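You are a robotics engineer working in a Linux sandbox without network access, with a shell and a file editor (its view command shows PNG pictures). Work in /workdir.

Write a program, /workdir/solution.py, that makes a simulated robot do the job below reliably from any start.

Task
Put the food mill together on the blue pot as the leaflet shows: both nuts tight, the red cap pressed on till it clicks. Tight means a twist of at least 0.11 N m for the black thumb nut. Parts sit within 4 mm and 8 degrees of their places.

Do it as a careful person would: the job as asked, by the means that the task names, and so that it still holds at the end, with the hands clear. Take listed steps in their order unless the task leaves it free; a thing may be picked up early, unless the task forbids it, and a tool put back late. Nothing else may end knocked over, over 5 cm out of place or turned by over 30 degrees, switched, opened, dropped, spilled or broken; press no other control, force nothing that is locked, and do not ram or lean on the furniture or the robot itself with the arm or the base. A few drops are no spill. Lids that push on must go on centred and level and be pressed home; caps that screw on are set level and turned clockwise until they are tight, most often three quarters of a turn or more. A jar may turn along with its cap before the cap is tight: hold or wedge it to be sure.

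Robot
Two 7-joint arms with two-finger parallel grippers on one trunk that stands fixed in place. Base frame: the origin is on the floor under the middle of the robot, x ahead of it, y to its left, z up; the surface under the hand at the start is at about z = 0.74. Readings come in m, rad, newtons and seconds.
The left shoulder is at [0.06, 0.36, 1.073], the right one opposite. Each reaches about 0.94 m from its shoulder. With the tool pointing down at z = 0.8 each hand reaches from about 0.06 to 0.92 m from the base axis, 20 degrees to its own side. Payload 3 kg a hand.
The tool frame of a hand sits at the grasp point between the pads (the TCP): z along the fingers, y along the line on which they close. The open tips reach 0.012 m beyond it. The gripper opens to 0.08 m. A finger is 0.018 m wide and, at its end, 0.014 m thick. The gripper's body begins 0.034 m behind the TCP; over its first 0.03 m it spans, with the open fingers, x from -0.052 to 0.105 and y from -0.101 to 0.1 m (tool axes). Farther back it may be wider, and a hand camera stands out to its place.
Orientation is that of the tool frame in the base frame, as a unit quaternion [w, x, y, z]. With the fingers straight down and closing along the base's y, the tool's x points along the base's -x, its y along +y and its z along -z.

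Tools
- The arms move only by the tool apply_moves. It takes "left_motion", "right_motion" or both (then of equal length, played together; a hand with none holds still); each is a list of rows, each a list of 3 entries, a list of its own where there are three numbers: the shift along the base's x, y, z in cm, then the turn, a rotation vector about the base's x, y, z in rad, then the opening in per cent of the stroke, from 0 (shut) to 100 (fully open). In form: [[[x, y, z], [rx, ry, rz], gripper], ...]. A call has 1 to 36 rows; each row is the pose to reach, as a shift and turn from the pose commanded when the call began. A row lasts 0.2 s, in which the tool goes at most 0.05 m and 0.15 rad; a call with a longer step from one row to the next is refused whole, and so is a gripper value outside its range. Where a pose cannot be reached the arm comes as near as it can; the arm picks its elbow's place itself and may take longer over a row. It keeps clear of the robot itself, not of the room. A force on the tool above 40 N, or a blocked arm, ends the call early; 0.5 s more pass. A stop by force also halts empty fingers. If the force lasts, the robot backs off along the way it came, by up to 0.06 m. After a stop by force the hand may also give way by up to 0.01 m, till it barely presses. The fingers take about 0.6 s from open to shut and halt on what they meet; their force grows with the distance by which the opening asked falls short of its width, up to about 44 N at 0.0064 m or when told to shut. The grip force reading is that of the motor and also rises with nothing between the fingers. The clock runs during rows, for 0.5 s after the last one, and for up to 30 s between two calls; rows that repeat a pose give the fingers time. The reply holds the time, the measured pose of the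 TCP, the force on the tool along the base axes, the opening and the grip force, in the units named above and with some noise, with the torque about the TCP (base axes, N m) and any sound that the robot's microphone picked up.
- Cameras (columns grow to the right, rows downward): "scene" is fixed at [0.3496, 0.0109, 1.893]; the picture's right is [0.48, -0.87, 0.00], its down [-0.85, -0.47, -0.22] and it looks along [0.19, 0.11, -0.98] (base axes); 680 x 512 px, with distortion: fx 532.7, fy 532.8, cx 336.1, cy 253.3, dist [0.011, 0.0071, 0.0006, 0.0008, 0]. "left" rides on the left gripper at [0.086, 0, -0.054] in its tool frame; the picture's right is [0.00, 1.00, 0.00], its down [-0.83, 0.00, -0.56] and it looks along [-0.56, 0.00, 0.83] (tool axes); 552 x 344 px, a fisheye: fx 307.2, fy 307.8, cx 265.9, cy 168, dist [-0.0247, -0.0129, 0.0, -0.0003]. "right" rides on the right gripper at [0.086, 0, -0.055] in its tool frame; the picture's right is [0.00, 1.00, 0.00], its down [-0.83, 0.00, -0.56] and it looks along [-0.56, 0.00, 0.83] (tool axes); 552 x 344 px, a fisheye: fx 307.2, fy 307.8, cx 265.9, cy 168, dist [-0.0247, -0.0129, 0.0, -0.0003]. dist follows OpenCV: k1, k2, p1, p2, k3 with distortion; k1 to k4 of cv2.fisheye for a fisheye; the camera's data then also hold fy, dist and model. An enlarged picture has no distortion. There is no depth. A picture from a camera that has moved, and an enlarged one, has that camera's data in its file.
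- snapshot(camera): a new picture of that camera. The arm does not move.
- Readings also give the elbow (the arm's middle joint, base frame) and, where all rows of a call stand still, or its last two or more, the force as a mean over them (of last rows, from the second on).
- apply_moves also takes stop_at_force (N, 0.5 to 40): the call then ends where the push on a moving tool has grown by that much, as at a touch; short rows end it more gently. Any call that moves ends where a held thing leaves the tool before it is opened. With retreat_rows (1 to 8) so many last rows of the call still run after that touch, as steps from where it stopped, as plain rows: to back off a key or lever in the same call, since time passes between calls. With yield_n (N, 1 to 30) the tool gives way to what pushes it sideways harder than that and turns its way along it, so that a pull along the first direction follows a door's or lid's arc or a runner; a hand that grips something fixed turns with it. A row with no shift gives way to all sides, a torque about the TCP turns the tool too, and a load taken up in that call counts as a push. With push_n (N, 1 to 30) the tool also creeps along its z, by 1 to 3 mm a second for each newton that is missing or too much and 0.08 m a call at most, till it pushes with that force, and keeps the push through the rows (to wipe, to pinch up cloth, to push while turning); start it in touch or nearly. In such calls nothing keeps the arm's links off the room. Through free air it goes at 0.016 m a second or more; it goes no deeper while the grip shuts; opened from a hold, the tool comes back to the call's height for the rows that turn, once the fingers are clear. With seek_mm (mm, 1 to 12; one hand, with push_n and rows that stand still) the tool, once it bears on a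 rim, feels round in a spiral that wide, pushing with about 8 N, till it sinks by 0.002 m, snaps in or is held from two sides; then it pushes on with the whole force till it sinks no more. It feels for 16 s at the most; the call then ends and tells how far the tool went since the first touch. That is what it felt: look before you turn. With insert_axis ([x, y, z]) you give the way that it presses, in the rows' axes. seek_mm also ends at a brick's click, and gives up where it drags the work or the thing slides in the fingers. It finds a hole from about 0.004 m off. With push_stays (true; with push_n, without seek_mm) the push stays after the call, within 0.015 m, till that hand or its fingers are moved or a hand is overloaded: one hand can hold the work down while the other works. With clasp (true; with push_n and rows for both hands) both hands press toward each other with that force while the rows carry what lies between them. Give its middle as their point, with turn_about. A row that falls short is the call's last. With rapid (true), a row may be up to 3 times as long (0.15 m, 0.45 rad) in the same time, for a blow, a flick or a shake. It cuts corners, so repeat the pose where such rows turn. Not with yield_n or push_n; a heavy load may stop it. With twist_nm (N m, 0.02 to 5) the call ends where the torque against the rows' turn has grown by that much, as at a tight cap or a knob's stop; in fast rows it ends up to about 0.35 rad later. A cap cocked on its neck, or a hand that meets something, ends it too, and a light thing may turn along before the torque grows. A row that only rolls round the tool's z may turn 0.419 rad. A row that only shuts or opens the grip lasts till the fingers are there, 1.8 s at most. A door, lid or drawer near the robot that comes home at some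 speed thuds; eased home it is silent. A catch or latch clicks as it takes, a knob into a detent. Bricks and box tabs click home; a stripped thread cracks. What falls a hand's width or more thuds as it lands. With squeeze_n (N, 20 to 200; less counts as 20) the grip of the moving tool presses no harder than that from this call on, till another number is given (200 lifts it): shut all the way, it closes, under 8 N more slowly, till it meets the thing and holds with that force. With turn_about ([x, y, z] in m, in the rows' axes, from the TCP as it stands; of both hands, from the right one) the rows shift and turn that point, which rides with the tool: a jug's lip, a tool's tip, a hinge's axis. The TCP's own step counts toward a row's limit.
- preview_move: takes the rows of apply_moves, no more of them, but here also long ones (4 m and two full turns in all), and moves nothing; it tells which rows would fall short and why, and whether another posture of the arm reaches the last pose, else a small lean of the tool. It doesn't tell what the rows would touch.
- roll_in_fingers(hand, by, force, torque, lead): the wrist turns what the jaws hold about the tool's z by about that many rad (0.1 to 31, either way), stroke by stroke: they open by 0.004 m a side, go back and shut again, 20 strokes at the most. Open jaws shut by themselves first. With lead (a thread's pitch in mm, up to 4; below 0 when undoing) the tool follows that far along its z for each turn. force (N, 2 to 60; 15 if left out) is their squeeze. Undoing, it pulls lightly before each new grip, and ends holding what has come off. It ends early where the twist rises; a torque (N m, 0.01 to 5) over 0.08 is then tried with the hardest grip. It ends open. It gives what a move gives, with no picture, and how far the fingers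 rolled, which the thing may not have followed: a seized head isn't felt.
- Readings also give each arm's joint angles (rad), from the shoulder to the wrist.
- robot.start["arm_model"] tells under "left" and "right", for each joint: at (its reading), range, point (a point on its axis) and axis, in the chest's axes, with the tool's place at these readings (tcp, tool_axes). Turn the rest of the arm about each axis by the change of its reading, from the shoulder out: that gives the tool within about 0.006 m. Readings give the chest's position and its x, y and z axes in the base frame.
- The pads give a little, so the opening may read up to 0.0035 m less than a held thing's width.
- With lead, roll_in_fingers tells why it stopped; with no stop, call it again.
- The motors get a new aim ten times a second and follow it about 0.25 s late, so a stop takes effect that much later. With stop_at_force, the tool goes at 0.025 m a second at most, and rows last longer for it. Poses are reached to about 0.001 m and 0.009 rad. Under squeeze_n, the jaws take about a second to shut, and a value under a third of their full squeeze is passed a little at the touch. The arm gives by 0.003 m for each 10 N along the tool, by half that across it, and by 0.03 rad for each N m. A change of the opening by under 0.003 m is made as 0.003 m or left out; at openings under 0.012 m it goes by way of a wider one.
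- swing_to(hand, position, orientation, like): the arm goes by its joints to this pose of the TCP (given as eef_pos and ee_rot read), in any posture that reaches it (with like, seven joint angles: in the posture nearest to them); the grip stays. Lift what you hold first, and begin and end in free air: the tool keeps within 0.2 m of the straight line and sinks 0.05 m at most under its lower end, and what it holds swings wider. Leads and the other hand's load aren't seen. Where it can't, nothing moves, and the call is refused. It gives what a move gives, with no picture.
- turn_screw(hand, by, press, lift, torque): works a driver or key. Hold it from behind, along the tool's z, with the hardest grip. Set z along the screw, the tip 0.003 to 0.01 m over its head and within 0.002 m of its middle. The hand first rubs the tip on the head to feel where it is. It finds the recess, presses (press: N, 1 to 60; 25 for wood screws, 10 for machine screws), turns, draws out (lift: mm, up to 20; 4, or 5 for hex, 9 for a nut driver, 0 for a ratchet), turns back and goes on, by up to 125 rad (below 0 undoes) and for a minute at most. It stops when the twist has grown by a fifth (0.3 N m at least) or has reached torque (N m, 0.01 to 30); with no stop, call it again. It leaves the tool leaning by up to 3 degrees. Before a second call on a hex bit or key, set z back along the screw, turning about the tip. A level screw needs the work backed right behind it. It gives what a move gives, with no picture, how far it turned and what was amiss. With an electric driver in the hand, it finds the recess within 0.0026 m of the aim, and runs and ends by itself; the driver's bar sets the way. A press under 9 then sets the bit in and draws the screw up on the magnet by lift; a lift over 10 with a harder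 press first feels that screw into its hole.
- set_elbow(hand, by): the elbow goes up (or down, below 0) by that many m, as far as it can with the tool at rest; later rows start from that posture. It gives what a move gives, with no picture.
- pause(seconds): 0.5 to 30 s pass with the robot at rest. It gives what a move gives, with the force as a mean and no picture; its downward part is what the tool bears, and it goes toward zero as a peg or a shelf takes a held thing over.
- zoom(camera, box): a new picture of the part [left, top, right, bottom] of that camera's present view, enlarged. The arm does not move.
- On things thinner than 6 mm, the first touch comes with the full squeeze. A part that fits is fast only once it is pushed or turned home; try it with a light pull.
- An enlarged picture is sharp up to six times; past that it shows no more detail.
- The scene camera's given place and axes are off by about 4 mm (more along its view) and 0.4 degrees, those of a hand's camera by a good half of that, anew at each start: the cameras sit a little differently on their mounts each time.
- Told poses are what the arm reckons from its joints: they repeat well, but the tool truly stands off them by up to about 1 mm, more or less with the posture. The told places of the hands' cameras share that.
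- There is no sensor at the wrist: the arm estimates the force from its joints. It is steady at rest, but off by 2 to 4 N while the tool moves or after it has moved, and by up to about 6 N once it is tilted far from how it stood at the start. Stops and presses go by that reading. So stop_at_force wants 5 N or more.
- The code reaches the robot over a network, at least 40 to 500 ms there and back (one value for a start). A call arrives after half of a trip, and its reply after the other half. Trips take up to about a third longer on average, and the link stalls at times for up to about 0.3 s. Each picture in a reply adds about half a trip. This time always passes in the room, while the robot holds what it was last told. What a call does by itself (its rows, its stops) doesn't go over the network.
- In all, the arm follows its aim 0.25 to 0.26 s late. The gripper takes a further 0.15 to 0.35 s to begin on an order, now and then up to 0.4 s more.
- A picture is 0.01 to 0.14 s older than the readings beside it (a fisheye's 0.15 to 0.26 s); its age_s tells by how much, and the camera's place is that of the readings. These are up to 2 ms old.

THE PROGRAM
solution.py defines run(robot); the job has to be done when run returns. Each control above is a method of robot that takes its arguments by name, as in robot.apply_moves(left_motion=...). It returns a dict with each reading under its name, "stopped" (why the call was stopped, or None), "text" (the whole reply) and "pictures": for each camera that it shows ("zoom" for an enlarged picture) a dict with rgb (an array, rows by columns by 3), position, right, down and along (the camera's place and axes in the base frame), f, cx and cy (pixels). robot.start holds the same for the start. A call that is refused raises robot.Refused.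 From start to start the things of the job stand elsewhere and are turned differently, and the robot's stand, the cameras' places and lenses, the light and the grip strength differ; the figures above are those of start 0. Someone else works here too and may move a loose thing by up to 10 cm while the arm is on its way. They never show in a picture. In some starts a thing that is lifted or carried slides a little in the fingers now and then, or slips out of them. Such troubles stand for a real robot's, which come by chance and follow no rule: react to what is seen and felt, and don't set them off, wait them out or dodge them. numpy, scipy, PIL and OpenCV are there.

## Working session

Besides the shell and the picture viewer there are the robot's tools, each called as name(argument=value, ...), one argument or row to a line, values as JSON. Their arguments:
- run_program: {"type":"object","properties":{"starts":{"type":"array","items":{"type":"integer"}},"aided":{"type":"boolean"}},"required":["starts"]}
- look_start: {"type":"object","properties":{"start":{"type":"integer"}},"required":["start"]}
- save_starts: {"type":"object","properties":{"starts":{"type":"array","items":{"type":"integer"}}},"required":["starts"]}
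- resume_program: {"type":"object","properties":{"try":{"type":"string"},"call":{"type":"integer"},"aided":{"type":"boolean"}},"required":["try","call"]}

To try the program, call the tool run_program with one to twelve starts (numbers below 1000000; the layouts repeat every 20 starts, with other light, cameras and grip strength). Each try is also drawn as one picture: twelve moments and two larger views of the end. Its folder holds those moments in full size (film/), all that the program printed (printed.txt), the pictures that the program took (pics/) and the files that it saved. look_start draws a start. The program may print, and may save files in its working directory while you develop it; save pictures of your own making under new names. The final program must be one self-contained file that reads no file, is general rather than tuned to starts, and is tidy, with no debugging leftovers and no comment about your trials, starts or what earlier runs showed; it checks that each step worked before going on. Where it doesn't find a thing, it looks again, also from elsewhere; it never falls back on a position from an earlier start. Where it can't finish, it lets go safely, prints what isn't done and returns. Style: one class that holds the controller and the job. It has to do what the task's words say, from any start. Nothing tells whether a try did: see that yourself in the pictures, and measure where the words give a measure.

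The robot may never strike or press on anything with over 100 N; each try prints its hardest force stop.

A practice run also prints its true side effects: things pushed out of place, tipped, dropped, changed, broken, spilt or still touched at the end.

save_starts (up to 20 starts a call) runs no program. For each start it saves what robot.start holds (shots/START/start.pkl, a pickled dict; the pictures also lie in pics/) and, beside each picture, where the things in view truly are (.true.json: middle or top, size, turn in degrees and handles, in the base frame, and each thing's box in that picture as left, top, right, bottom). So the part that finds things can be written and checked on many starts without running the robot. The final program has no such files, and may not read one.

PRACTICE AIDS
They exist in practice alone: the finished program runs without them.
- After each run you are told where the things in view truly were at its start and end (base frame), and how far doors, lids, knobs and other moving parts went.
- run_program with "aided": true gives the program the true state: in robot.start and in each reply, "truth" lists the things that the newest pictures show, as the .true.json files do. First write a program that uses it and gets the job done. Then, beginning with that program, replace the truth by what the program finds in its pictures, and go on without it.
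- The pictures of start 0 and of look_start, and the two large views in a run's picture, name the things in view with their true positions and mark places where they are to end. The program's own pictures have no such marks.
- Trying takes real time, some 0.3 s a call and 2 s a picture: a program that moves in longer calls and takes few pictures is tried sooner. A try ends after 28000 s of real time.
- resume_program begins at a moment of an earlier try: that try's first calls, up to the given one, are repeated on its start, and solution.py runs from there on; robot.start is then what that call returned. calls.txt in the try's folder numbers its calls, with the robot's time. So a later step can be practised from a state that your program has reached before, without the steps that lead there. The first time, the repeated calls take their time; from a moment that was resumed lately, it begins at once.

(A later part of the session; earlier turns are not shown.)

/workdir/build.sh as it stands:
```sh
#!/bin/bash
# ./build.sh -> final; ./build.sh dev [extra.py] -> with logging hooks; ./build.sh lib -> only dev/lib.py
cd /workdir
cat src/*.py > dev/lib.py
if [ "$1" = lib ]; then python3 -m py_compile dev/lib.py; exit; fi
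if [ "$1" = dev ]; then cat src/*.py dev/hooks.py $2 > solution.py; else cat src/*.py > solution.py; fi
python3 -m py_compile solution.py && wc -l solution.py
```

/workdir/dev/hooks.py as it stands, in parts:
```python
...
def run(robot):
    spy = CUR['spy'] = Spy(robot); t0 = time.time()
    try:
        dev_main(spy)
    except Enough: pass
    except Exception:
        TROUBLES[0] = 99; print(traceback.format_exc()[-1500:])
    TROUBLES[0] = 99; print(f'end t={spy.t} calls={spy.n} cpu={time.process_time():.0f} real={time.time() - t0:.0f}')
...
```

run_program(
  starts=[80,82,83,84,87,88,89,90,93,96,98,99],
  aided=true,
)

```text
start 80: the program ran to its end; ended at 63 s after 40 calls; force stops 0; side effects: none; picture: runs/032_start80/film.png
truly, at the start (base frame, m): blue enamel pot middle [0.603, 0.143, 0.78], turned 178.0 degrees; mill hopper middle [0.636, 0.442, 0.788], turned 72.0 degrees; sieve disc middle [0.608, -0.299, 0.754], turned -3.0 degrees; mill paddle middle [0.61, 0.016, 0.786], turned -84.0 degrees; spacer sleeve middle [0.449, 0.217, 0.754], turned 34.0 degrees; cross bar middle [0.396, 0.274, 0.744], turned -88.0 degrees; mill crank middle [0.564, -0.165, 0.771], turned 103.0 degrees; black thumb nut middle [0.601, -0.408, 0.748], turned -14.0 degrees; black thumb nut middle [0.499, -0.093, 0.756], turned 73.0 degrees; red spindle cap middle [0.458, -0.013, 0.757], turned -59.0 degrees; paddle board middle [0.59, -0.142, 0.752], turned -89.0 degrees; hopper board middle [0.591, 0.406, 0.744], turned -89.0 degrees; food mill leaflet middle [0.961, 0.135, 0.873], turned -97.0 degrees
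truly, at the end (base frame, m): blue enamel pot middle [0.603, 0.143, 0.78], turned 178.0 degrees; mill hopper middle [0.636, 0.442, 0.788], turned 72.0 degrees; sieve disc middle [0.608, -0.299, 0.754], turned -3.0 degrees; mill paddle middle [0.61, 0.016, 0.786], turned -84.0 degrees; spacer sleeve middle [0.449, 0.217, 0.754], turned 34.0 degrees; cross bar middle [0.396, 0.274, 0.744], turned -88.0 degrees; mill crank middle [0.564, -0.165, 0.771], turned 103.0 degrees; black thumb nut middle [0.601, -0.408, 0.748], turned -14.0 degrees; black thumb nut middle [0.499, -0.093, 0.756], turned 73.0 degrees; red spindle cap middle [0.458, -0.013, 0.757], turned -59.0 degrees; paddle board middle [0.59, -0.142, 0.752], turned -89.0 degrees; hopper board middle [0.591, 0.406, 0.744], turned -89.0 degrees; food mill leaflet middle [0.961, 0.135, 0.873], turned -97.0 degrees
TEST rooms {'nut 1', 'sleeve'} drop disc
Traceback (most recent call last):
  File "solution.py", line 1578, in run
    dev_main(spy)
    ~~~~~~~~^^^^^
  File "solution.py", line 1622, in dev_main
    if not m.persist(name): print('FAILED', name); break
           ~~~~~~~~~^^^^^^
  File "solution.py", line 1483, in persist
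    self.do_step(name)
    ~~~~~~~~~~~~^^^^^^
  File "solution.py", line 1471, in do_step
    self.install(name)
    ~~~~~~~~~~~~^^^^^^
  File "solution.py", line 1564, in g
    pickle.dump({k: v for k, v in vars(self).items() if k not in ('robot', 'reply')}, open(f'state_{self.robot.n + CUR.get("n0", 0)}_{name}.pkl', 'wb'))
    ~~~~~~~~~~~^^^^^^^^^^^^^^^^^^^^^^^^^^^^^^^^^^^^^^^^^^^^^^^^^^^^^^^^^^^^^^^^^^^^^^^^^^^^^^^^^^^^^^^^^^^^^^^^^^^^^^^^^^^^^^^^^^^^^^^^^^^^^^^^^^^^^^^^^
AttributeError: Can't get local object 'dev_main.<locals>.insert'

end t=62.9 calls=40 cpu=11 real=74

start 82: the program ran to its end; ended at 55 s after 40 calls; force stops 0; side effects: none; picture: runs/032_start82/film.png
truly, at the start (base frame, m): blue enamel pot middle [0.562, 0.066, 0.78], turned 9.0 degrees; mill hopper middle [0.603, 0.318, 0.788], turned 90.0 degrees; sieve disc middle [0.668, -0.31, 0.757], turned 165.0 degrees; mill paddle middle [0.723, -0.007, 0.783], turned 81.0 degrees; spacer sleeve middle [0.432, 0.026, 0.754], turned 110.0 degrees; cross bar middle [0.445, 0.426, 0.752], turned 87.0 degrees; mill crank middle [0.543, -0.213, 0.771], turned -143.0 degrees; black thumb nut middle [0.537, -0.407, 0.748], turned -134.0 degrees; black thumb nut middle [0.436, -0.413, 0.748], turned 23.0 degrees; red spindle cap middle [0.511, -0.319, 0.757], turned -103.0 degrees; paddle board middle [0.58, -0.225, 0.752], turned -90.0 degrees
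truly, at the end (base frame, m): blue enamel pot middle [0.562, 0.066, 0.78], turned 9.0 degrees; mill hopper middle [0.603, 0.318, 0.788], turned 90.0 degrees; sieve disc middle [0.668, -0.31, 0.757], turned 165.0 degrees; mill paddle middle [0.723, -0.007, 0.783], turned 81.0 degrees; spacer sleeve middle [0.432, 0.026, 0.754], turned 110.0 degrees; cross bar middle [0.445, 0.426, 0.752], turned 87.0 degrees; mill crank middle [0.543, -0.213, 0.771], turned -143.0 degrees; black thumb nut middle [0.537, -0.407, 0.748], turned -134.0 degrees; black thumb nut middle [0.436, -0.413, 0.748], turned 23.0 degrees; red spindle cap middle [0.511, -0.319, 0.757], turned -103.0 degrees; paddle board middle [0.58, -0.225, 0.752], turned -90.0 degrees; hopper board middle [0.568, 0.37, 0.744], turned -98.0 degrees; food mill leaflet middle [0.943, 0.076, 0.873], turned -106.0 degrees
TEST rooms {'nut 2', 'disc'} drop disc
Traceback (most recent call last):
  File "solution.py", line 1578, in run
    dev_main(spy)
    ~~~~~~~~^^^^^
  File "solution.py", line 1622, in dev_main
    if not m.persist(name): print('FAILED', name); break
           ~~~~~~~~~^^^^^^
  File "solution.py", line 1483, in persist
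    self.do_step(name)
    ~~~~~~~~~~~~^^^^^^
  File "solution.py", line 1471, in do_step
    self.install(name)
    ~~~~~~~~~~~~^^^^^^
  File "solution.py", line 1564, in g
    pickle.dump({k: v for k, v in vars(self).items() if k not in ('robot', 'reply')}, open(f'state_{self.robot.n + CUR.get("n0", 0)}_{name}.pkl', 'wb'))
    ~~~~~~~~~~~^^^^^^^^^^^^^^^^^^^^^^^^^^^^^^^^^^^^^^^^^^^^^^^^^^^^^^^^^^^^^^^^^^^^^^^^^^^^^^^^^^^^^^^^^^^^^^^^^^^^^^^^^^^^^^^^^^^^^^^^^^^^^^^^^^^^^^^^^
AttributeError: Can't get local object 'dev_main.<locals>.insert'

end t=54.9 calls=40 cpu=11 real=67

start 83: the program ran to its end; ended at 63 s after 40 calls; force stops 0; side effects: none; picture: runs/032_start83/film.png
truly, at the start (base frame, m): blue enamel pot middle [0.595, 0.044, 0.78], turned 170.0 degrees; mill hopper middle [0.571, 0.424, 0.788], turned 68.0 degrees; sieve disc middle [0.684, -0.339, 0.756], turned 116.0 degrees; mill paddle middle [0.465, -0.125, 0.791], turned 115.0 degrees; spacer sleeve middle [0.795, -0.176, 0.754], turned -50.0 degrees; cross bar middle [0.4, 0.299, 0.752], turned -81.0 degrees; mill crank middle [0.506, -0.241, 0.771], turned 153.0 degrees; black thumb nut middle [0.566, -0.312, 0.756], turned -35.0 degrees; black thumb nut middle [0.391, 0.036, 0.748], turned -154.0 degrees; red spindle cap middle [0.502, -0.317, 0.757], turned -102.0 degrees; paddle board middle [0.53, -0.225, 0.752], turned -90.0 degrees; food mill leaflet middle [0.892, 0.102, 0.873], turned -81.0 degrees; hopper board middle [0.521, 0.381, 0.744], turned -85.0 degrees
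truly, at the end (base frame, m): blue enamel pot middle [0.595, 0.044, 0.78], turned 170.0 degrees; mill hopper middle [0.571, 0.424, 0.788], turned 68.0 degrees; sieve disc middle [0.684, -0.339, 0.756], turned 116.0 degrees; mill paddle middle [0.465, -0.125, 0.791], turned 115.0 degrees; spacer sleeve middle [0.795, -0.176, 0.754], turned -50.0 degrees; cross bar middle [0.4, 0.299, 0.752], turned -81.0 degrees; mill crank middle [0.506, -0.241, 0.771], turned 153.0 degrees; black thumb nut middle [0.566, -0.312, 0.756], turned -35.0 degrees; black thumb nut middle [0.391, 0.036, 0.748], turned -154.0 degrees; red spindle cap middle [0.502, -0.317, 0.757], turned -102.0 degrees; paddle board middle [0.53, -0.225, 0.752], turned -90.0 degrees; food mill leaflet middle [0.892, 0.102, 0.873], turned -81.0 degrees; hopper board middle [0.521, 0.381, 0.744], turned -85.0 degrees
TEST rooms {'sleeve', 'bar'} drop hopper
Traceback (most recent call last):
  File "solution.py", line 1578, in run
    dev_main(spy)
    ~~~~~~~~^^^^^
  File "solution.py", line 1622, in dev_main
    if not m.persist(name): print('FAILED', name); break
           ~~~~~~~~~^^^^^^
  File "solution.py", line 1483, in persist
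    self.do_step(name)
    ~~~~~~~~~~~~^^^^^^
  File "solution.py", line 1471, in do_step
    self.install(name)
    ~~~~~~~~~~~~^^^^^^
  File "solution.py", line 1564, in g
    pickle.dump({k: v for k, v in vars(self).items() if k not in ('robot', 'reply')}, open(f'state_{self.robot.n + CUR.get("n0", 0)}_{name}.pkl', 'wb'))
    ~~~~~~~~~~~^^^^^^^^^^^^^^^^^^^^^^^^^^^^^^^^^^^^^^^^^^^^^^^^^^^^^^^^^^^^^^^^^^^^^^^^^^^^^^^^^^^^^^^^^^^^^^^^^^^^^^^^^^^^^^^^^^^^^^^^^^^^^^^^^^^^^^^^^
AttributeError: Can't get local object 'dev_main.<locals>.insert'

end t=62.5 calls=40 cpu=11 real=69

start 84: the program ran to its end; ended at 58 s after 40 calls; force stops 0; side effects: none; picture: runs/032_start84/film.png
truly, at the start (base frame, m): blue enamel pot middle [0.614, 0.187, 0.78], turned 11.0 degrees; mill hopper middle [0.576, 0.504, 0.788], turned -79.0 degrees; sieve disc middle [0.61, -0.19, 0.757], turned -90.0 degrees; mill paddle middle [0.61, -0.06, 0.794], turned -90.0 degrees; spacer sleeve middle [0.671, -0.31, 0.754], turned 52.0 degrees; cross bar middle [0.419, 0.455, 0.752], turned -102.0 degrees; mill crank middle [0.505, -0.164, 0.771], turned -90.0 degrees; black thumb nut middle [0.385, 0.128, 0.748], turned 58.0 degrees; black thumb nut middle [0.459, -0.084, 0.756], turned 37.0 degrees; red spindle cap middle [0.412, -0.153, 0.757], turned -119.0 degrees; paddle board middle [0.53, -0.125, 0.752], turned -90.0 degrees; food mill leaflet middle [0.903, 0.202, 0.873], turned -85.0 degrees
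truly, at the end (base frame, m): blue enamel pot middle [0.614, 0.187, 0.78], turned 11.0 degrees; mill hopper middle [0.576, 0.504, 0.788], turned -79.0 degrees; sieve disc middle [0.61, -0.19, 0.757], turned -90.0 degrees; mill paddle middle [0.61, -0.06, 0.794], turned -90.0 degrees; spacer sleeve middle [0.671, -0.31, 0.754], turned 52.0 degrees; cross bar middle [0.419, 0.455, 0.752], turned -102.0 degrees; mill crank middle [0.505, -0.164, 0.771], turned -90.0 degrees; black thumb nut middle [0.385, 0.128, 0.748], turned 58.0 degrees; black thumb nut middle [0.459, -0.084, 0.756], turned 37.0 degrees; red spindle cap middle [0.412, -0.153, 0.757], turned -119.0 degrees; food mill leaflet middle [0.903, 0.202, 0.873], turned -85.0 degrees; paddle board middle [0.53, -0.125, 0.752], turned -90.0 degrees; hopper board middle [0.532, 0.495, 0.744], turned -79.0 degrees
TEST rooms {'nut 2', 'sleeve'} drop cap
Traceback (most recent call last):
  File "solution.py", line 1578, in run
    dev_main(spy)
    ~~~~~~~~^^^^^
  File "solution.py", line 1622, in dev_main
    if not m.persist(name): print('FAILED', name); break
           ~~~~~~~~~^^^^^^
  File "solution.py", line 1483, in persist
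    self.do_step(name)
    ~~~~~~~~~~~~^^^^^^
  File "solution.py", line 1471, in do_step
    self.install(name)
    ~~~~~~~~~~~~^^^^^^
  File "solution.py", line 1564, in g
    pickle.dump({k: v for k, v in vars(self).items() if k not in ('robot', 'reply')}, open(f'state_{self.robot.n + CUR.get("n0", 0)}_{name}.pkl', 'wb'))
    ~~~~~~~~~~~^^^^^^^^^^^^^^^^^^^^^^^^^^^^^^^^^^^^^^^^^^^^^^^^^^^^^^^^^^^^^^^^^^^^^^^^^^^^^^^^^^^^^^^^^^^^^^^^^^^^^^^^^^^^^^^^^^^^^^^^^^^^^^^^^^^^^^^^^
AttributeError: Can't get local object 'dev_main.<locals>.insert'

end t=57.4 calls=40 cpu=11 real=68

start 87: the program ran to its end; ended at 72 s after 40 calls; force stops 0; side effects: none; picture: runs/032_start87/film.png
truly, at the start (base frame, m): blue enamel pot middle [0.524, 0.164, 0.78], turned 64.0 degrees; mill hopper middle [0.525, 0.435, 0.788], turned 69.0 degrees; sieve disc middle [0.557, -0.228, 0.757], turned -144.0 degrees; mill paddle middle [0.351, -0.3, 0.782], turned 69.0 degrees; spacer sleeve middle [0.37, -0.194, 0.762], turned 149.0 degrees; cross bar middle [0.335, 0.246, 0.749], turned -85.0 degrees; mill crank middle [0.479, -0.117, 0.771], turned 155.0 degrees; black thumb nut middle [0.387, 0.098, 0.748], turned -86.0 degrees; black thumb nut middle [0.525, -0.007, 0.756], turned -62.0 degrees; red spindle cap middle [0.305, -0.083, 0.757], turned -132.0 degrees; paddle board middle [0.453, -0.128, 0.752], turned -87.0 degrees; hopper board middle [0.468, 0.466, 0.744], turned -87.0 degrees; food mill leaflet middle [0.856, 0.19, 0.873], turned -84.0 degrees
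truly, at the end (base frame, m): blue enamel pot middle [0.524, 0.164, 0.78], turned 64.0 degrees; mill hopper middle [0.525, 0.435, 0.788], turned 69.0 degrees; sieve disc middle [0.557, -0.228, 0.757], turned -144.0 degrees; mill paddle middle [0.351, -0.3, 0.782], turned 69.0 degrees; spacer sleeve middle [0.37, -0.194, 0.762], turned 149.0 degrees; cross bar middle [0.335, 0.246, 0.749], turned -85.0 degrees; mill crank middle [0.479, -0.117, 0.771], turned 155.0 degrees; black thumb nut middle [0.387, 0.098, 0.748], turned -86.0 degrees; black thumb nut middle [0.525, -0.007, 0.756], turned -62.0 degrees; red spindle cap middle [0.305, -0.083, 0.757], turned -132.0 degrees; paddle board middle [0.453, -0.128, 0.752], turned -87.0 degrees; food mill leaflet middle [0.856, 0.19, 0.873], turned -84.0 degrees; hopper board middle [0.468, 0.466, 0.744], turned -87.0 degrees
TEST rooms {'cap', 'bar'} drop sleeve
Traceback (most recent call last):
  File "solution.py", line 1578, in run
    dev_main(spy)
    ~~~~~~~~^^^^^
  File "solution.py", line 1622, in dev_main
    if not m.persist(name): print('FAILED', name); break
           ~~~~~~~~~^^^^^^
  File "solution.py", line 1483, in persist
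    self.do_step(name)
    ~~~~~~~~~~~~^^^^^^
  File "solution.py", line 1471, in do_step
    self.install(name)
    ~~~~~~~~~~~~^^^^^^
  File "solution.py", line 1564, in g
    pickle.dump({k: v for k, v in vars(self).items() if k not in ('robot', 'reply')}, open(f'state_{self.robot.n + CUR.get("n0", 0)}_{name}.pkl', 'wb'))
    ~~~~~~~~~~~^^^^^^^^^^^^^^^^^^^^^^^^^^^^^^^^^^^^^^^^^^^^^^^^^^^^^^^^^^^^^^^^^^^^^^^^^^^^^^^^^^^^^^^^^^^^^^^^^^^^^^^^^^^^^^^^^^^^^^^^^^^^^^^^^^^^^^^^^
AttributeError: Can't get local object 'dev_main.<locals>.insert'

end t=70.8 calls=40 cpu=11 real=77

start 88: the program ran to its end; ended at 54 s after 40 calls; force stops 0; side effects: none; picture: runs/032_start88/film.png
truly, at the start (base frame, m): blue enamel pot middle [0.627, 0.224, 0.78], turned -16.0 degrees; mill hopper middle [0.683, 0.473, 0.788], turned -93.0 degrees; sieve disc middle [0.757, -0.195, 0.757], turned -173.0 degrees; mill paddle middle [0.772, -0.053, 0.791], turned 99.0 degrees; spacer sleeve middle [0.477, 0.138, 0.754], turned 121.0 degrees; cross bar middle [0.518, 0.586, 0.752], turned -69.0 degrees; mill crank middle [0.653, -0.039, 0.771], turned -102.0 degrees; black thumb nut middle [0.49, 0.188, 0.748], turned -172.0 degrees; black thumb nut middle [0.647, 0.05, 0.756], turned -27.0 degrees; red spindle cap middle [0.453, 0.037, 0.749], turned 101.0 degrees; paddle board middle [0.636, -0.079, 0.752], turned -92.0 degrees; hopper board middle [0.63, 0.513, 0.744], turned -89.0 degrees
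truly, at the end (base frame, m): blue enamel pot middle [0.627, 0.224, 0.78], turned -16.0 degrees; mill hopper middle [0.683, 0.473, 0.788], turned -93.0 degrees; sieve disc middle [0.757, -0.195, 0.757], turned -173.0 degrees; mill paddle middle [0.772, -0.053, 0.791], turned 99.0 degrees; spacer sleeve middle [0.477, 0.138, 0.754], turned 121.0 degrees; cross bar middle [0.518, 0.586, 0.752], turned -69.0 degrees; mill crank middle [0.653, -0.039, 0.771], turned -102.0 degrees; black thumb nut middle [0.49, 0.188, 0.748], turned -172.0 degrees; black thumb nut middle [0.647, 0.05, 0.756], turned -27.0 degrees; red spindle cap middle [0.453, 0.037, 0.749], turned 101.0 degrees; paddle board middle [0.636, -0.079, 0.752], turned -92.0 degrees; food mill leaflet middle [0.95, 0.242, 0.873], turned -85.0 degrees; hopper board middle [0.63, 0.513, 0.744], turned -89.0 degrees
TEST rooms {'nut 1', 'disc'} drop nut 2
Traceback (most recent call last):
  File "solution.py", line 1578, in run
    dev_main(spy)
    ~~~~~~~~^^^^^
  File "solution.py", line 1622, in dev_main
    if not m.persist(name): print('FAILED', name); break
           ~~~~~~~~~^^^^^^
  File "solution.py", line 1483, in persist
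    self.do_step(name)
    ~~~~~~~~~~~~^^^^^^
  File "solution.py", line 1471, in do_step
    self.install(name)
    ~~~~~~~~~~~~^^^^^^
  File "solution.py", line 1564, in g
    pickle.dump({k: v for k, v in vars(self).items() if k not in ('robot', 'reply')}, open(f'state_{self.robot.n + CUR.get("n0", 0)}_{name}.pkl', 'wb'))
    ~~~~~~~~~~~^^^^^^^^^^^^^^^^^^^^^^^^^^^^^^^^^^^^^^^^^^^^^^^^^^^^^^^^^^^^^^^^^^^^^^^^^^^^^^^^^^^^^^^^^^^^^^^^^^^^^^^^^^^^^^^^^^^^^^^^^^^^^^^^^^^^^^^^^
AttributeError: Can't get local object 'dev_main.<locals>.insert'

end t=54.1 calls=40 cpu=11 real=72

start 89: the program ran to its end; ended at 59 s after 40 calls; force stops 0; side effects: none; picture: runs/032_start89/film.png
truly, at the start (base frame, m): blue enamel pot middle [0.663, 0.233, 0.78], turned -69.0 degrees; mill hopper middle [0.642, 0.589, 0.788], turned -9.0 degrees; sieve disc middle [0.696, -0.198, 0.755], turned 99.0 degrees; mill paddle middle [0.77, 0.072, 0.789], turned -1.0 degrees; spacer sleeve middle [0.564, -0.135, 0.762], turned -108.0 degrees; cross bar middle [0.586, 0.4, 0.749], turned -171.0 degrees; mill crank middle [0.606, -0.025, 0.771], turned 69.0 degrees; black thumb nut middle [0.5, -0.04, 0.756], turned 41.0 degrees; black thumb nut middle [0.526, 0.171, 0.748], turned -66.0 degrees; red spindle cap middle [0.488, -0.102, 0.757], turned -36.0 degrees; paddle board middle [0.641, -0.041, 0.752], turned -96.0 degrees
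truly, at the end (base frame, m): blue enamel pot middle [0.663, 0.233, 0.78], turned -69.0 degrees; mill hopper middle [0.642, 0.589, 0.788], turned -9.0 degrees; sieve disc middle [0.696, -0.198, 0.755], turned 99.0 degrees; mill paddle middle [0.77, 0.072, 0.789], turned -1.0 degrees; spacer sleeve middle [0.564, -0.135, 0.762], turned -108.0 degrees; cross bar middle [0.586, 0.4, 0.749], turned -171.0 degrees; mill crank middle [0.606, -0.025, 0.771], turned 69.0 degrees; black thumb nut middle [0.5, -0.04, 0.756], turned 41.0 degrees; black thumb nut middle [0.526, 0.171, 0.748], turned -66.0 degrees; red spindle cap middle [0.488, -0.102, 0.757], turned -36.0 degrees; paddle board middle [0.641, -0.041, 0.752], turned -96.0 degrees; food mill leaflet middle [1.007, 0.322, 0.873], turned -100.0 degrees; hopper board middle [0.648, 0.552, 0.744], turned -86.0 degrees
TEST rooms {'nut 1', 'crank'} drop crank
Traceback (most recent call last):
  File "solution.py", line 1578, in run
    dev_main(spy)
    ~~~~~~~~^^^^^
  File "solution.py", line 1622, in dev_main
    if not m.persist(name): print('FAILED', name); break
           ~~~~~~~~~^^^^^^
  File "solution.py", line 1483, in persist
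    self.do_step(name)
    ~~~~~~~~~~~~^^^^^^
  File "solution.py", line 1471, in do_step
    self.install(name)
    ~~~~~~~~~~~~^^^^^^
  File "solution.py", line 1564, in g
    pickle.dump({k: v for k, v in vars(self).items() if k not in ('robot', 'reply')}, open(f'state_{self.robot.n + CUR.get("n0", 0)}_{name}.pkl', 'wb'))
    ~~~~~~~~~~~^^^^^^^^^^^^^^^^^^^^^^^^^^^^^^^^^^^^^^^^^^^^^^^^^^^^^^^^^^^^^^^^^^^^^^^^^^^^^^^^^^^^^^^^^^^^^^^^^^^^^^^^^^^^^^^^^^^^^^^^^^^^^^^^^^^^^^^^^
AttributeError: Can't get local object 'dev_main.<locals>.insert'

end t=58.9 calls=40 cpu=11 real=69

start 90: the program ran to its end; ended at 50 s after 40 calls; force stops 0; side effects: none; picture: runs/032_start90/film.png
truly, at the start (base frame, m): blue enamel pot middle [0.602, 0.101, 0.78], turned -39.0 degrees; mill hopper middle [0.585, 0.418, 0.788], turned -94.0 degrees; sieve disc middle [0.6, -0.284, 0.757], turned 92.0 degrees; mill paddle middle [0.582, -0.063, 0.79], turned -93.0 degrees; spacer sleeve middle [0.459, 0.082, 0.754], turned 77.0 degrees; cross bar middle [0.419, 0.393, 0.752], turned 84.0 degrees; mill crank middle [0.505, -0.214, 0.771], turned -90.0 degrees; black thumb nut middle [0.434, 0.019, 0.748], turned 160.0 degrees; black thumb nut middle [0.406, 0.11, 0.748], turned 87.0 degrees; red spindle cap middle [0.463, -0.293, 0.757], turned 148.0 degrees; paddle board middle [0.53, -0.175, 0.752], turned -90.0 degrees; hopper board middle [0.541, 0.421, 0.744], turned -94.0 degrees; food mill leaflet middle [0.893, 0.119, 0.873], turned -99.0 degrees
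truly, at the end (base frame, m): blue enamel pot middle [0.602, 0.101, 0.78], turned -39.0 degrees; mill hopper middle [0.585, 0.418, 0.788], turned -94.0 degrees; sieve disc middle [0.6, -0.284, 0.757], turned 92.0 degrees; mill paddle middle [0.582, -0.063, 0.79], turned -93.0 degrees; spacer sleeve middle [0.459, 0.082, 0.754], turned 77.0 degrees; cross bar middle [0.419, 0.393, 0.752], turned 84.0 degrees; mill crank middle [0.505, -0.214, 0.771], turned -90.0 degrees; black thumb nut middle [0.434, 0.019, 0.748], turned 160.0 degrees; black thumb nut middle [0.406, 0.11, 0.748], turned 87.0 degrees; red spindle cap middle [0.463, -0.293, 0.757], turned 148.0 degrees; paddle board middle [0.53, -0.175, 0.752], turned -90.0 degrees; food mill leaflet middle [0.893, 0.119, 0.873], turned -99.0 degrees; hopper board middle [0.541, 0.421, 0.744], turned -94.0 degrees
TEST rooms {'nut 1', 'sleeve'} drop sleeve
Traceback (most recent call last):
  File "solution.py", line 1578, in run
    dev_main(spy)
    ~~~~~~~~^^^^^
  File "solution.py", line 1622, in dev_main
    if not m.persist(name): print('FAILED', name); break
           ~~~~~~~~~^^^^^^
  File "solution.py", line 1483, in persist
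    self.do_step(name)
    ~~~~~~~~~~~~^^^^^^
  File "solution.py", line 1471, in do_step
    self.install(name)
    ~~~~~~~~~~~~^^^^^^
  File "solution.py", line 1564, in g
    pickle.dump({k: v for k, v in vars(self).items() if k not in ('robot', 'reply')}, open(f'state_{self.robot.n + CUR.get("n0", 0)}_{name}.pkl', 'wb'))
    ~~~~~~~~~~~^^^^^^^^^^^^^^^^^^^^^^^^^^^^^^^^^^^^^^^^^^^^^^^^^^^^^^^^^^^^^^^^^^^^^^^^^^^^^^^^^^^^^^^^^^^^^^^^^^^^^^^^^^^^^^^^^^^^^^^^^^^^^^^^^^^^^^^^^
AttributeError: Can't get local object 'dev_main.<locals>.insert'

end t=49.8 calls=40 cpu=11 real=64

start 93: the program ran to its end; ended at 67 s after 40 calls; force stops 0; side effects: none; picture: runs/032_start93/film.png
truly, at the start (base frame, m): blue enamel pot middle [0.66, 0.224, 0.78], turned -166.0 degrees; mill hopper middle [0.589, 0.491, 0.788], turned -89.0 degrees; sieve disc middle [0.726, -0.215, 0.757], turned 158.0 degrees; mill paddle middle [0.451, -0.082, 0.791], turned 94.0 degrees; spacer sleeve middle [0.532, 0.06, 0.754], turned 119.0 degrees; cross bar middle [0.44, 0.563, 0.752], turned -95.0 degrees; mill crank middle [0.558, -0.124, 0.771], turned -123.0 degrees; black thumb nut middle [0.463, 0.109, 0.748], turned 41.0 degrees; black thumb nut middle [0.491, 0.194, 0.748], turned -155.0 degrees; red spindle cap middle [0.508, -0.299, 0.749], turned 47.0 degrees; paddle board middle [0.58, -0.125, 0.752], turned -90.0 degrees; hopper board middle [0.544, 0.491, 0.744], turned -89.0 degrees; food mill leaflet middle [0.948, 0.203, 0.873], turned -104.0 degrees
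truly, at the end (base frame, m): blue enamel pot middle [0.66, 0.224, 0.78], turned -166.0 degrees; mill hopper middle [0.589, 0.491, 0.788], turned -89.0 degrees; sieve disc middle [0.726, -0.215, 0.757], turned 158.0 degrees; mill paddle middle [0.451, -0.082, 0.791], turned 94.0 degrees; spacer sleeve middle [0.532, 0.06, 0.754], turned 119.0 degrees; cross bar middle [0.44, 0.563, 0.752], turned -95.0 degrees; mill crank middle [0.558, -0.124, 0.771], turned -123.0 degrees; black thumb nut middle [0.463, 0.109, 0.748], turned 41.0 degrees; black thumb nut middle [0.491, 0.194, 0.748], turned -155.0 degrees; red spindle cap middle [0.508, -0.299, 0.749], turned 47.0 degrees; food mill leaflet middle [0.948, 0.203, 0.873], turned -104.0 degrees; hopper board middle [0.544, 0.491, 0.744], turned -89.0 degrees; paddle board middle [0.58, -0.125, 0.752], turned -90.0 degrees
TEST rooms {'paddle', 'nut 1'} drop crank
Traceback (most recent call last):
  File "solution.py", line 1578, in run
    dev_main(spy)
    ~~~~~~~~^^^^^
  File "solution.py", line 1622, in dev_main
    if not m.persist(name): print('FAILED', name); break
           ~~~~~~~~~^^^^^^
  File "solution.py", line 1483, in persist
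    self.do_step(name)
    ~~~~~~~~~~~~^^^^^^
  File "solution.py", line 1471, in do_step
    self.install(name)
    ~~~~~~~~~~~~^^^^^^
  File "solution.py", line 1564, in g
    pickle.dump({k: v for k, v in vars(self).items() if k not in ('robot', 'reply')}, open(f'state_{self.robot.n + CUR.get("n0", 0)}_{name}.pkl', 'wb'))
    ~~~~~~~~~~~^^^^^^^^^^^^^^^^^^^^^^^^^^^^^^^^^^^^^^^^^^^^^^^^^^^^^^^^^^^^^^^^^^^^^^^^^^^^^^^^^^^^^^^^^^^^^^^^^^^^^^^^^^^^^^^^^^^^^^^^^^^^^^^^^^^^^^^^^
AttributeError: Can't get local object 'dev_main.<locals>.insert'

end t=66.0 calls=40 cpu=11 real=78

start 96: the program ran to its end; ended at 61 s after 40 calls; force stops 0; side effects: none; picture: runs/032_start96/film.png
truly, at the start (base frame, m): blue enamel pot middle [0.56, 0.238, 0.78], turned -101.0 degrees; mill hopper middle [0.588, 0.538, 0.788], turned -89.0 degrees; sieve disc middle [0.686, -0.223, 0.757], turned 177.0 degrees; mill paddle middle [0.518, -0.264, 0.785], turned 102.0 degrees; spacer sleeve middle [0.484, 0.02, 0.762], turned 1.0 degrees; cross bar middle [0.438, 0.264, 0.744], turned 92.0 degrees; mill crank middle [0.508, -0.107, 0.771], turned -24.0 degrees; black thumb nut middle [0.677, 0.089, 0.748], turned 147.0 degrees; black thumb nut middle [0.416, -0.272, 0.748], turned 89.0 degrees; red spindle cap middle [0.471, -0.157, 0.757], turned 89.0 degrees; paddle board middle [0.541, -0.095, 0.752], turned -91.0 degrees; food mill leaflet middle [0.82, 0.212, 0.873], turned -87.0 degrees; hopper board middle [0.543, 0.537, 0.744], turned -89.0 degrees
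truly, at the end (base frame, m): blue enamel pot middle [0.56, 0.238, 0.78], turned -101.0 degrees; mill hopper middle [0.588, 0.538, 0.788], turned -89.0 degrees; sieve disc middle [0.686, -0.223, 0.757], turned 177.0 degrees; mill paddle middle [0.518, -0.264, 0.785], turned 102.0 degrees; spacer sleeve middle [0.484, 0.02, 0.762], turned 1.0 degrees; cross bar middle [0.438, 0.264, 0.744], turned 92.0 degrees; mill crank middle [0.508, -0.107, 0.771], turned -24.0 degrees; black thumb nut middle [0.677, 0.089, 0.748], turned 147.0 degrees; black thumb nut middle [0.416, -0.272, 0.748], turned 89.0 degrees; red spindle cap middle [0.471, -0.157, 0.757], turned 89.0 degrees; food mill leaflet middle [0.82, 0.212, 0.873], turned -87.0 degrees; paddle board middle [0.541, -0.095, 0.752], turned -91.0 degrees; hopper board middle [0.543, 0.537, 0.744], turned -89.0 degrees
TEST rooms {'cap', 'bar'} drop nut 2
Traceback (most recent call last):
  File "solution.py", line 1578, in run
    dev_main(spy)
    ~~~~~~~~^^^^^
  File "solution.py", line 1622, in dev_main
    if not m.persist(name): print('FAILED', name); break
           ~~~~~~~~~^^^^^^
  File "solution.py", line 1483, in persist
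    self.do_step(name)
    ~~~~~~~~~~~~^^^^^^
  File "solution.py", line 1471, in do_step
    self.install(name)
    ~~~~~~~~~~~~^^^^^^
  File "solution.py", line 1564, in g
    pickle.dump({k: v for k, v in vars(self).items() if k not in ('robot', 'reply')}, open(f'state_{self.robot.n + CUR.get("n0", 0)}_{name}.pkl', 'wb'))
    ~~~~~~~~~~~^^^^^^^^^^^^^^^^^^^^^^^^^^^^^^^^^^^^^^^^^^^^^^^^^^^^^^^^^^^^^^^^^^^^^^^^^^^^^^^^^^^^^^^^^^^^^^^^^^^^^^^^^^^^^^^^^^^^^^^^^^^^^^^^^^^^^^^^^
AttributeError: Can't get local object 'dev_main.<locals>.insert'

end t=60.3 calls=40 cpu=10 real=74

start 98: the program ran to its end; ended at 71 s after 40 calls; force stops 0; side effects: none; picture: runs/032_start98/film.png
truly, at the start (base frame, m): blue enamel pot middle [0.69, 0.081, 0.78], turned -16.0 degrees; mill hopper middle [0.675, 0.365, 0.788], turned -90.0 degrees; sieve disc middle [0.743, -0.308, 0.757], turned -172.0 degrees; mill paddle middle [0.766, -0.176, 0.791], turned -114.0 degrees; spacer sleeve middle [0.459, -0.295, 0.754], turned -111.0 degrees; cross bar middle [0.505, 0.284, 0.752], turned -116.0 degrees; mill crank middle [0.579, -0.28, 0.771], turned 89.0 degrees; black thumb nut middle [0.555, -0.048, 0.748], turned 149.0 degrees; black thumb nut middle [0.508, 0.028, 0.748], turned -13.0 degrees; red spindle cap middle [0.59, -0.418, 0.749], turned 19.0 degrees; paddle board middle [0.63, -0.225, 0.752], turned -90.0 degrees; hopper board middle [0.63, 0.365, 0.744], turned -90.0 degrees
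truly, at the end (base frame, m): blue enamel pot middle [0.69, 0.081, 0.78], turned -16.0 degrees; mill hopper middle [0.675, 0.365, 0.788], turned -90.0 degrees; sieve disc middle [0.743, -0.308, 0.757], turned -172.0 degrees; mill paddle middle [0.766, -0.176, 0.791], turned -114.0 degrees; spacer sleeve middle [0.459, -0.295, 0.754], turned -111.0 degrees; cross bar middle [0.505, 0.284, 0.752], turned -116.0 degrees; mill crank middle [0.579, -0.28, 0.771], turned 89.0 degrees; black thumb nut middle [0.555, -0.048, 0.748], turned 149.0 degrees; black thumb nut middle [0.508, 0.028, 0.748], turned -13.0 degrees; red spindle cap middle [0.59, -0.418, 0.749], turned 19.0 degrees; food mill leaflet middle [0.969, 0.109, 0.873], turned -85.0 degrees; paddle board middle [0.63, -0.225, 0.752], turned -90.0 degrees; hopper board middle [0.63, 0.365, 0.744], turned -90.0 degrees
TEST rooms {'nut 1', 'disc'} drop hopper
Traceback (most recent call last):
  File "solution.py", line 1578, in run
    dev_main(spy)
    ~~~~~~~~^^^^^
  File "solution.py", line 1622, in dev_main
    if not m.persist(name): print('FAILED', name); break
           ~~~~~~~~~^^^^^^
  File "solution.py", line 1483, in persist
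    self.do_step(name)
    ~~~~~~~~~~~~^^^^^^
  File "solution.py", line 1471, in do_step
    self.install(name)
    ~~~~~~~~~~~~^^^^^^
  File "solution.py", line 1564, in g
    pickle.dump({k: v for k, v in vars(self).items() if k not in ('robot', 'reply')}, open(f'state_{self.robot.n + CUR.get("n0", 0)}_{name}.pkl', 'wb'))
    ~~~~~~~~~~~^^^^^^^^^^^^^^^^^^^^^^^^^^^^^^^^^^^^^^^^^^^^^^^^^^^^^^^^^^^^^^^^^^^^^^^^^^^^^^^^^^^^^^^^^^^^^^^^^^^^^^^^^^^^^^^^^^^^^^^^^^^^^^^^^^^^^^^^^
AttributeError: Can't get local object 'dev_main.<locals>.insert'

end t=70.2 calls=40 cpu=11 real=76

start 99: the program ran to its end; ended at 54 s after 40 calls; force stops 0; side effects: none; picture: runs/032_start99/film.png
truly, at the start (base frame, m): blue enamel pot middle [0.649, 0.1, 0.78], turned -129.0 degrees; mill hopper middle [0.626, 0.467, 0.788], turned -89.0 degrees; sieve disc middle [0.66, -0.24, 0.757], turned -90.0 degrees; mill paddle middle [0.761, -0.077, 0.784], turned 0.0 degrees; spacer sleeve middle [0.506, 0.051, 0.754], turned 170.0 degrees; cross bar middle [0.475, 0.198, 0.744], turned 111.0 degrees; mill crank middle [0.555, -0.214, 0.771], turned -90.0 degrees; black thumb nut middle [0.448, 0.037, 0.748], turned 169.0 degrees; black thumb nut middle [0.399, -0.322, 0.748], turned 33.0 degrees; red spindle cap middle [0.74, -0.364, 0.749], turned -146.0 degrees; paddle board middle [0.58, -0.175, 0.752], turned -90.0 degrees; food mill leaflet middle [0.917, 0.115, 0.873], turned -86.0 degrees
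truly, at the end (base frame, m): blue enamel pot middle [0.649, 0.1, 0.78], turned -129.0 degrees; mill hopper middle [0.626, 0.467, 0.788], turned -89.0 degrees; sieve disc middle [0.66, -0.24, 0.757], turned -90.0 degrees; mill paddle middle [0.761, -0.077, 0.784], turned 0.0 degrees; spacer sleeve middle [0.506, 0.051, 0.754], turned 170.0 degrees; cross bar middle [0.475, 0.198, 0.744], turned 111.0 degrees; mill crank middle [0.555, -0.214, 0.771], turned -90.0 degrees; black thumb nut middle [0.448, 0.037, 0.748], turned 169.0 degrees; black thumb nut middle [0.399, -0.322, 0.748], turned 33.0 degrees; red spindle cap middle [0.74, -0.364, 0.749], turned -146.0 degrees; food mill leaflet middle [0.917, 0.115, 0.873], turned -86.0 degrees; paddle board middle [0.58, -0.175, 0.752], turned -90.0 degrees
TEST rooms {'paddle', 'nut 1'} drop disc
Traceback (most recent call last):
  File "solution.py", line 1578, in run
    dev_main(spy)
    ~~~~~~~~^^^^^
  File "solution.py", line 1622, in dev_main
    if not m.persist(name): print('FAILED', name); break
           ~~~~~~~~~^^^^^^
  File "solution.py", line 1483, in persist
    self.do_step(name)
    ~~~~~~~~~~~~^^^^^^
  File "solution.py", line 1471, in do_step
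    self.install(name)
    ~~~~~~~~~~~~^^^^^^
  File "solution.py", line 1564, in g
    pickle.dump({k: v for k, v in vars(self).items() if k not in ('robot', 'reply')}, open(f'state_{self.robot.n + CUR.get("n0", 0)}_{name}.pkl', 'wb'))
    ~~~~~~~~~~~^^^^^^^^^^^^^^^^^^^^^^^^^^^^^^^^^^^^^^^^^^^^^^^^^^^^^^^^^^^^^^^^^^^^^^^^^^^^^^^^^^^^^^^^^^^^^^^^^^^^^^^^^^^^^^^^^^^^^^^^^^^^^^^^^^^^^^^^^
AttributeError: Can't get local object 'dev_main.<locals>.insert'

end t=53.9 calls=40 cpu=10 real=66
```

```bash
cd /workdir && sed -i "s/if k not in ('robot', 'reply')}/if k not in ('robot', 'reply') and not callable(v)}/" dev/hooks.py && sed -i "s/print(traceback.format_exc()\[-1500:\])/log(traceback.format_exc()); print(traceback.format_exc()[-200:])/" dev/hooks.py && grep -n "callable\|format_exc" dev/hooks.py | cut -c1-160 && ./build.sh dev dev/stress.py && rm -rf runs/032_start*; python3 - <<'E'
import ast,sys
src=open('/workdir/solution.py').read(); ast.parse(src)
E
python3 -m pyflakes dev/lib.py 2>&1 | head
```

```text
57:            pickle.dump({k: v for k, v in vars(self).items() if k not in ('robot', 'reply') and not callable(v)}, open(f'state_{self.robot.n + CUR.get("n0", 
74:        TROUBLES[0] = 99; log(traceback.format_exc()); print(traceback.format_exc()[-200:])
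1623 solution.py
python3.13: No module named pyflakes
```

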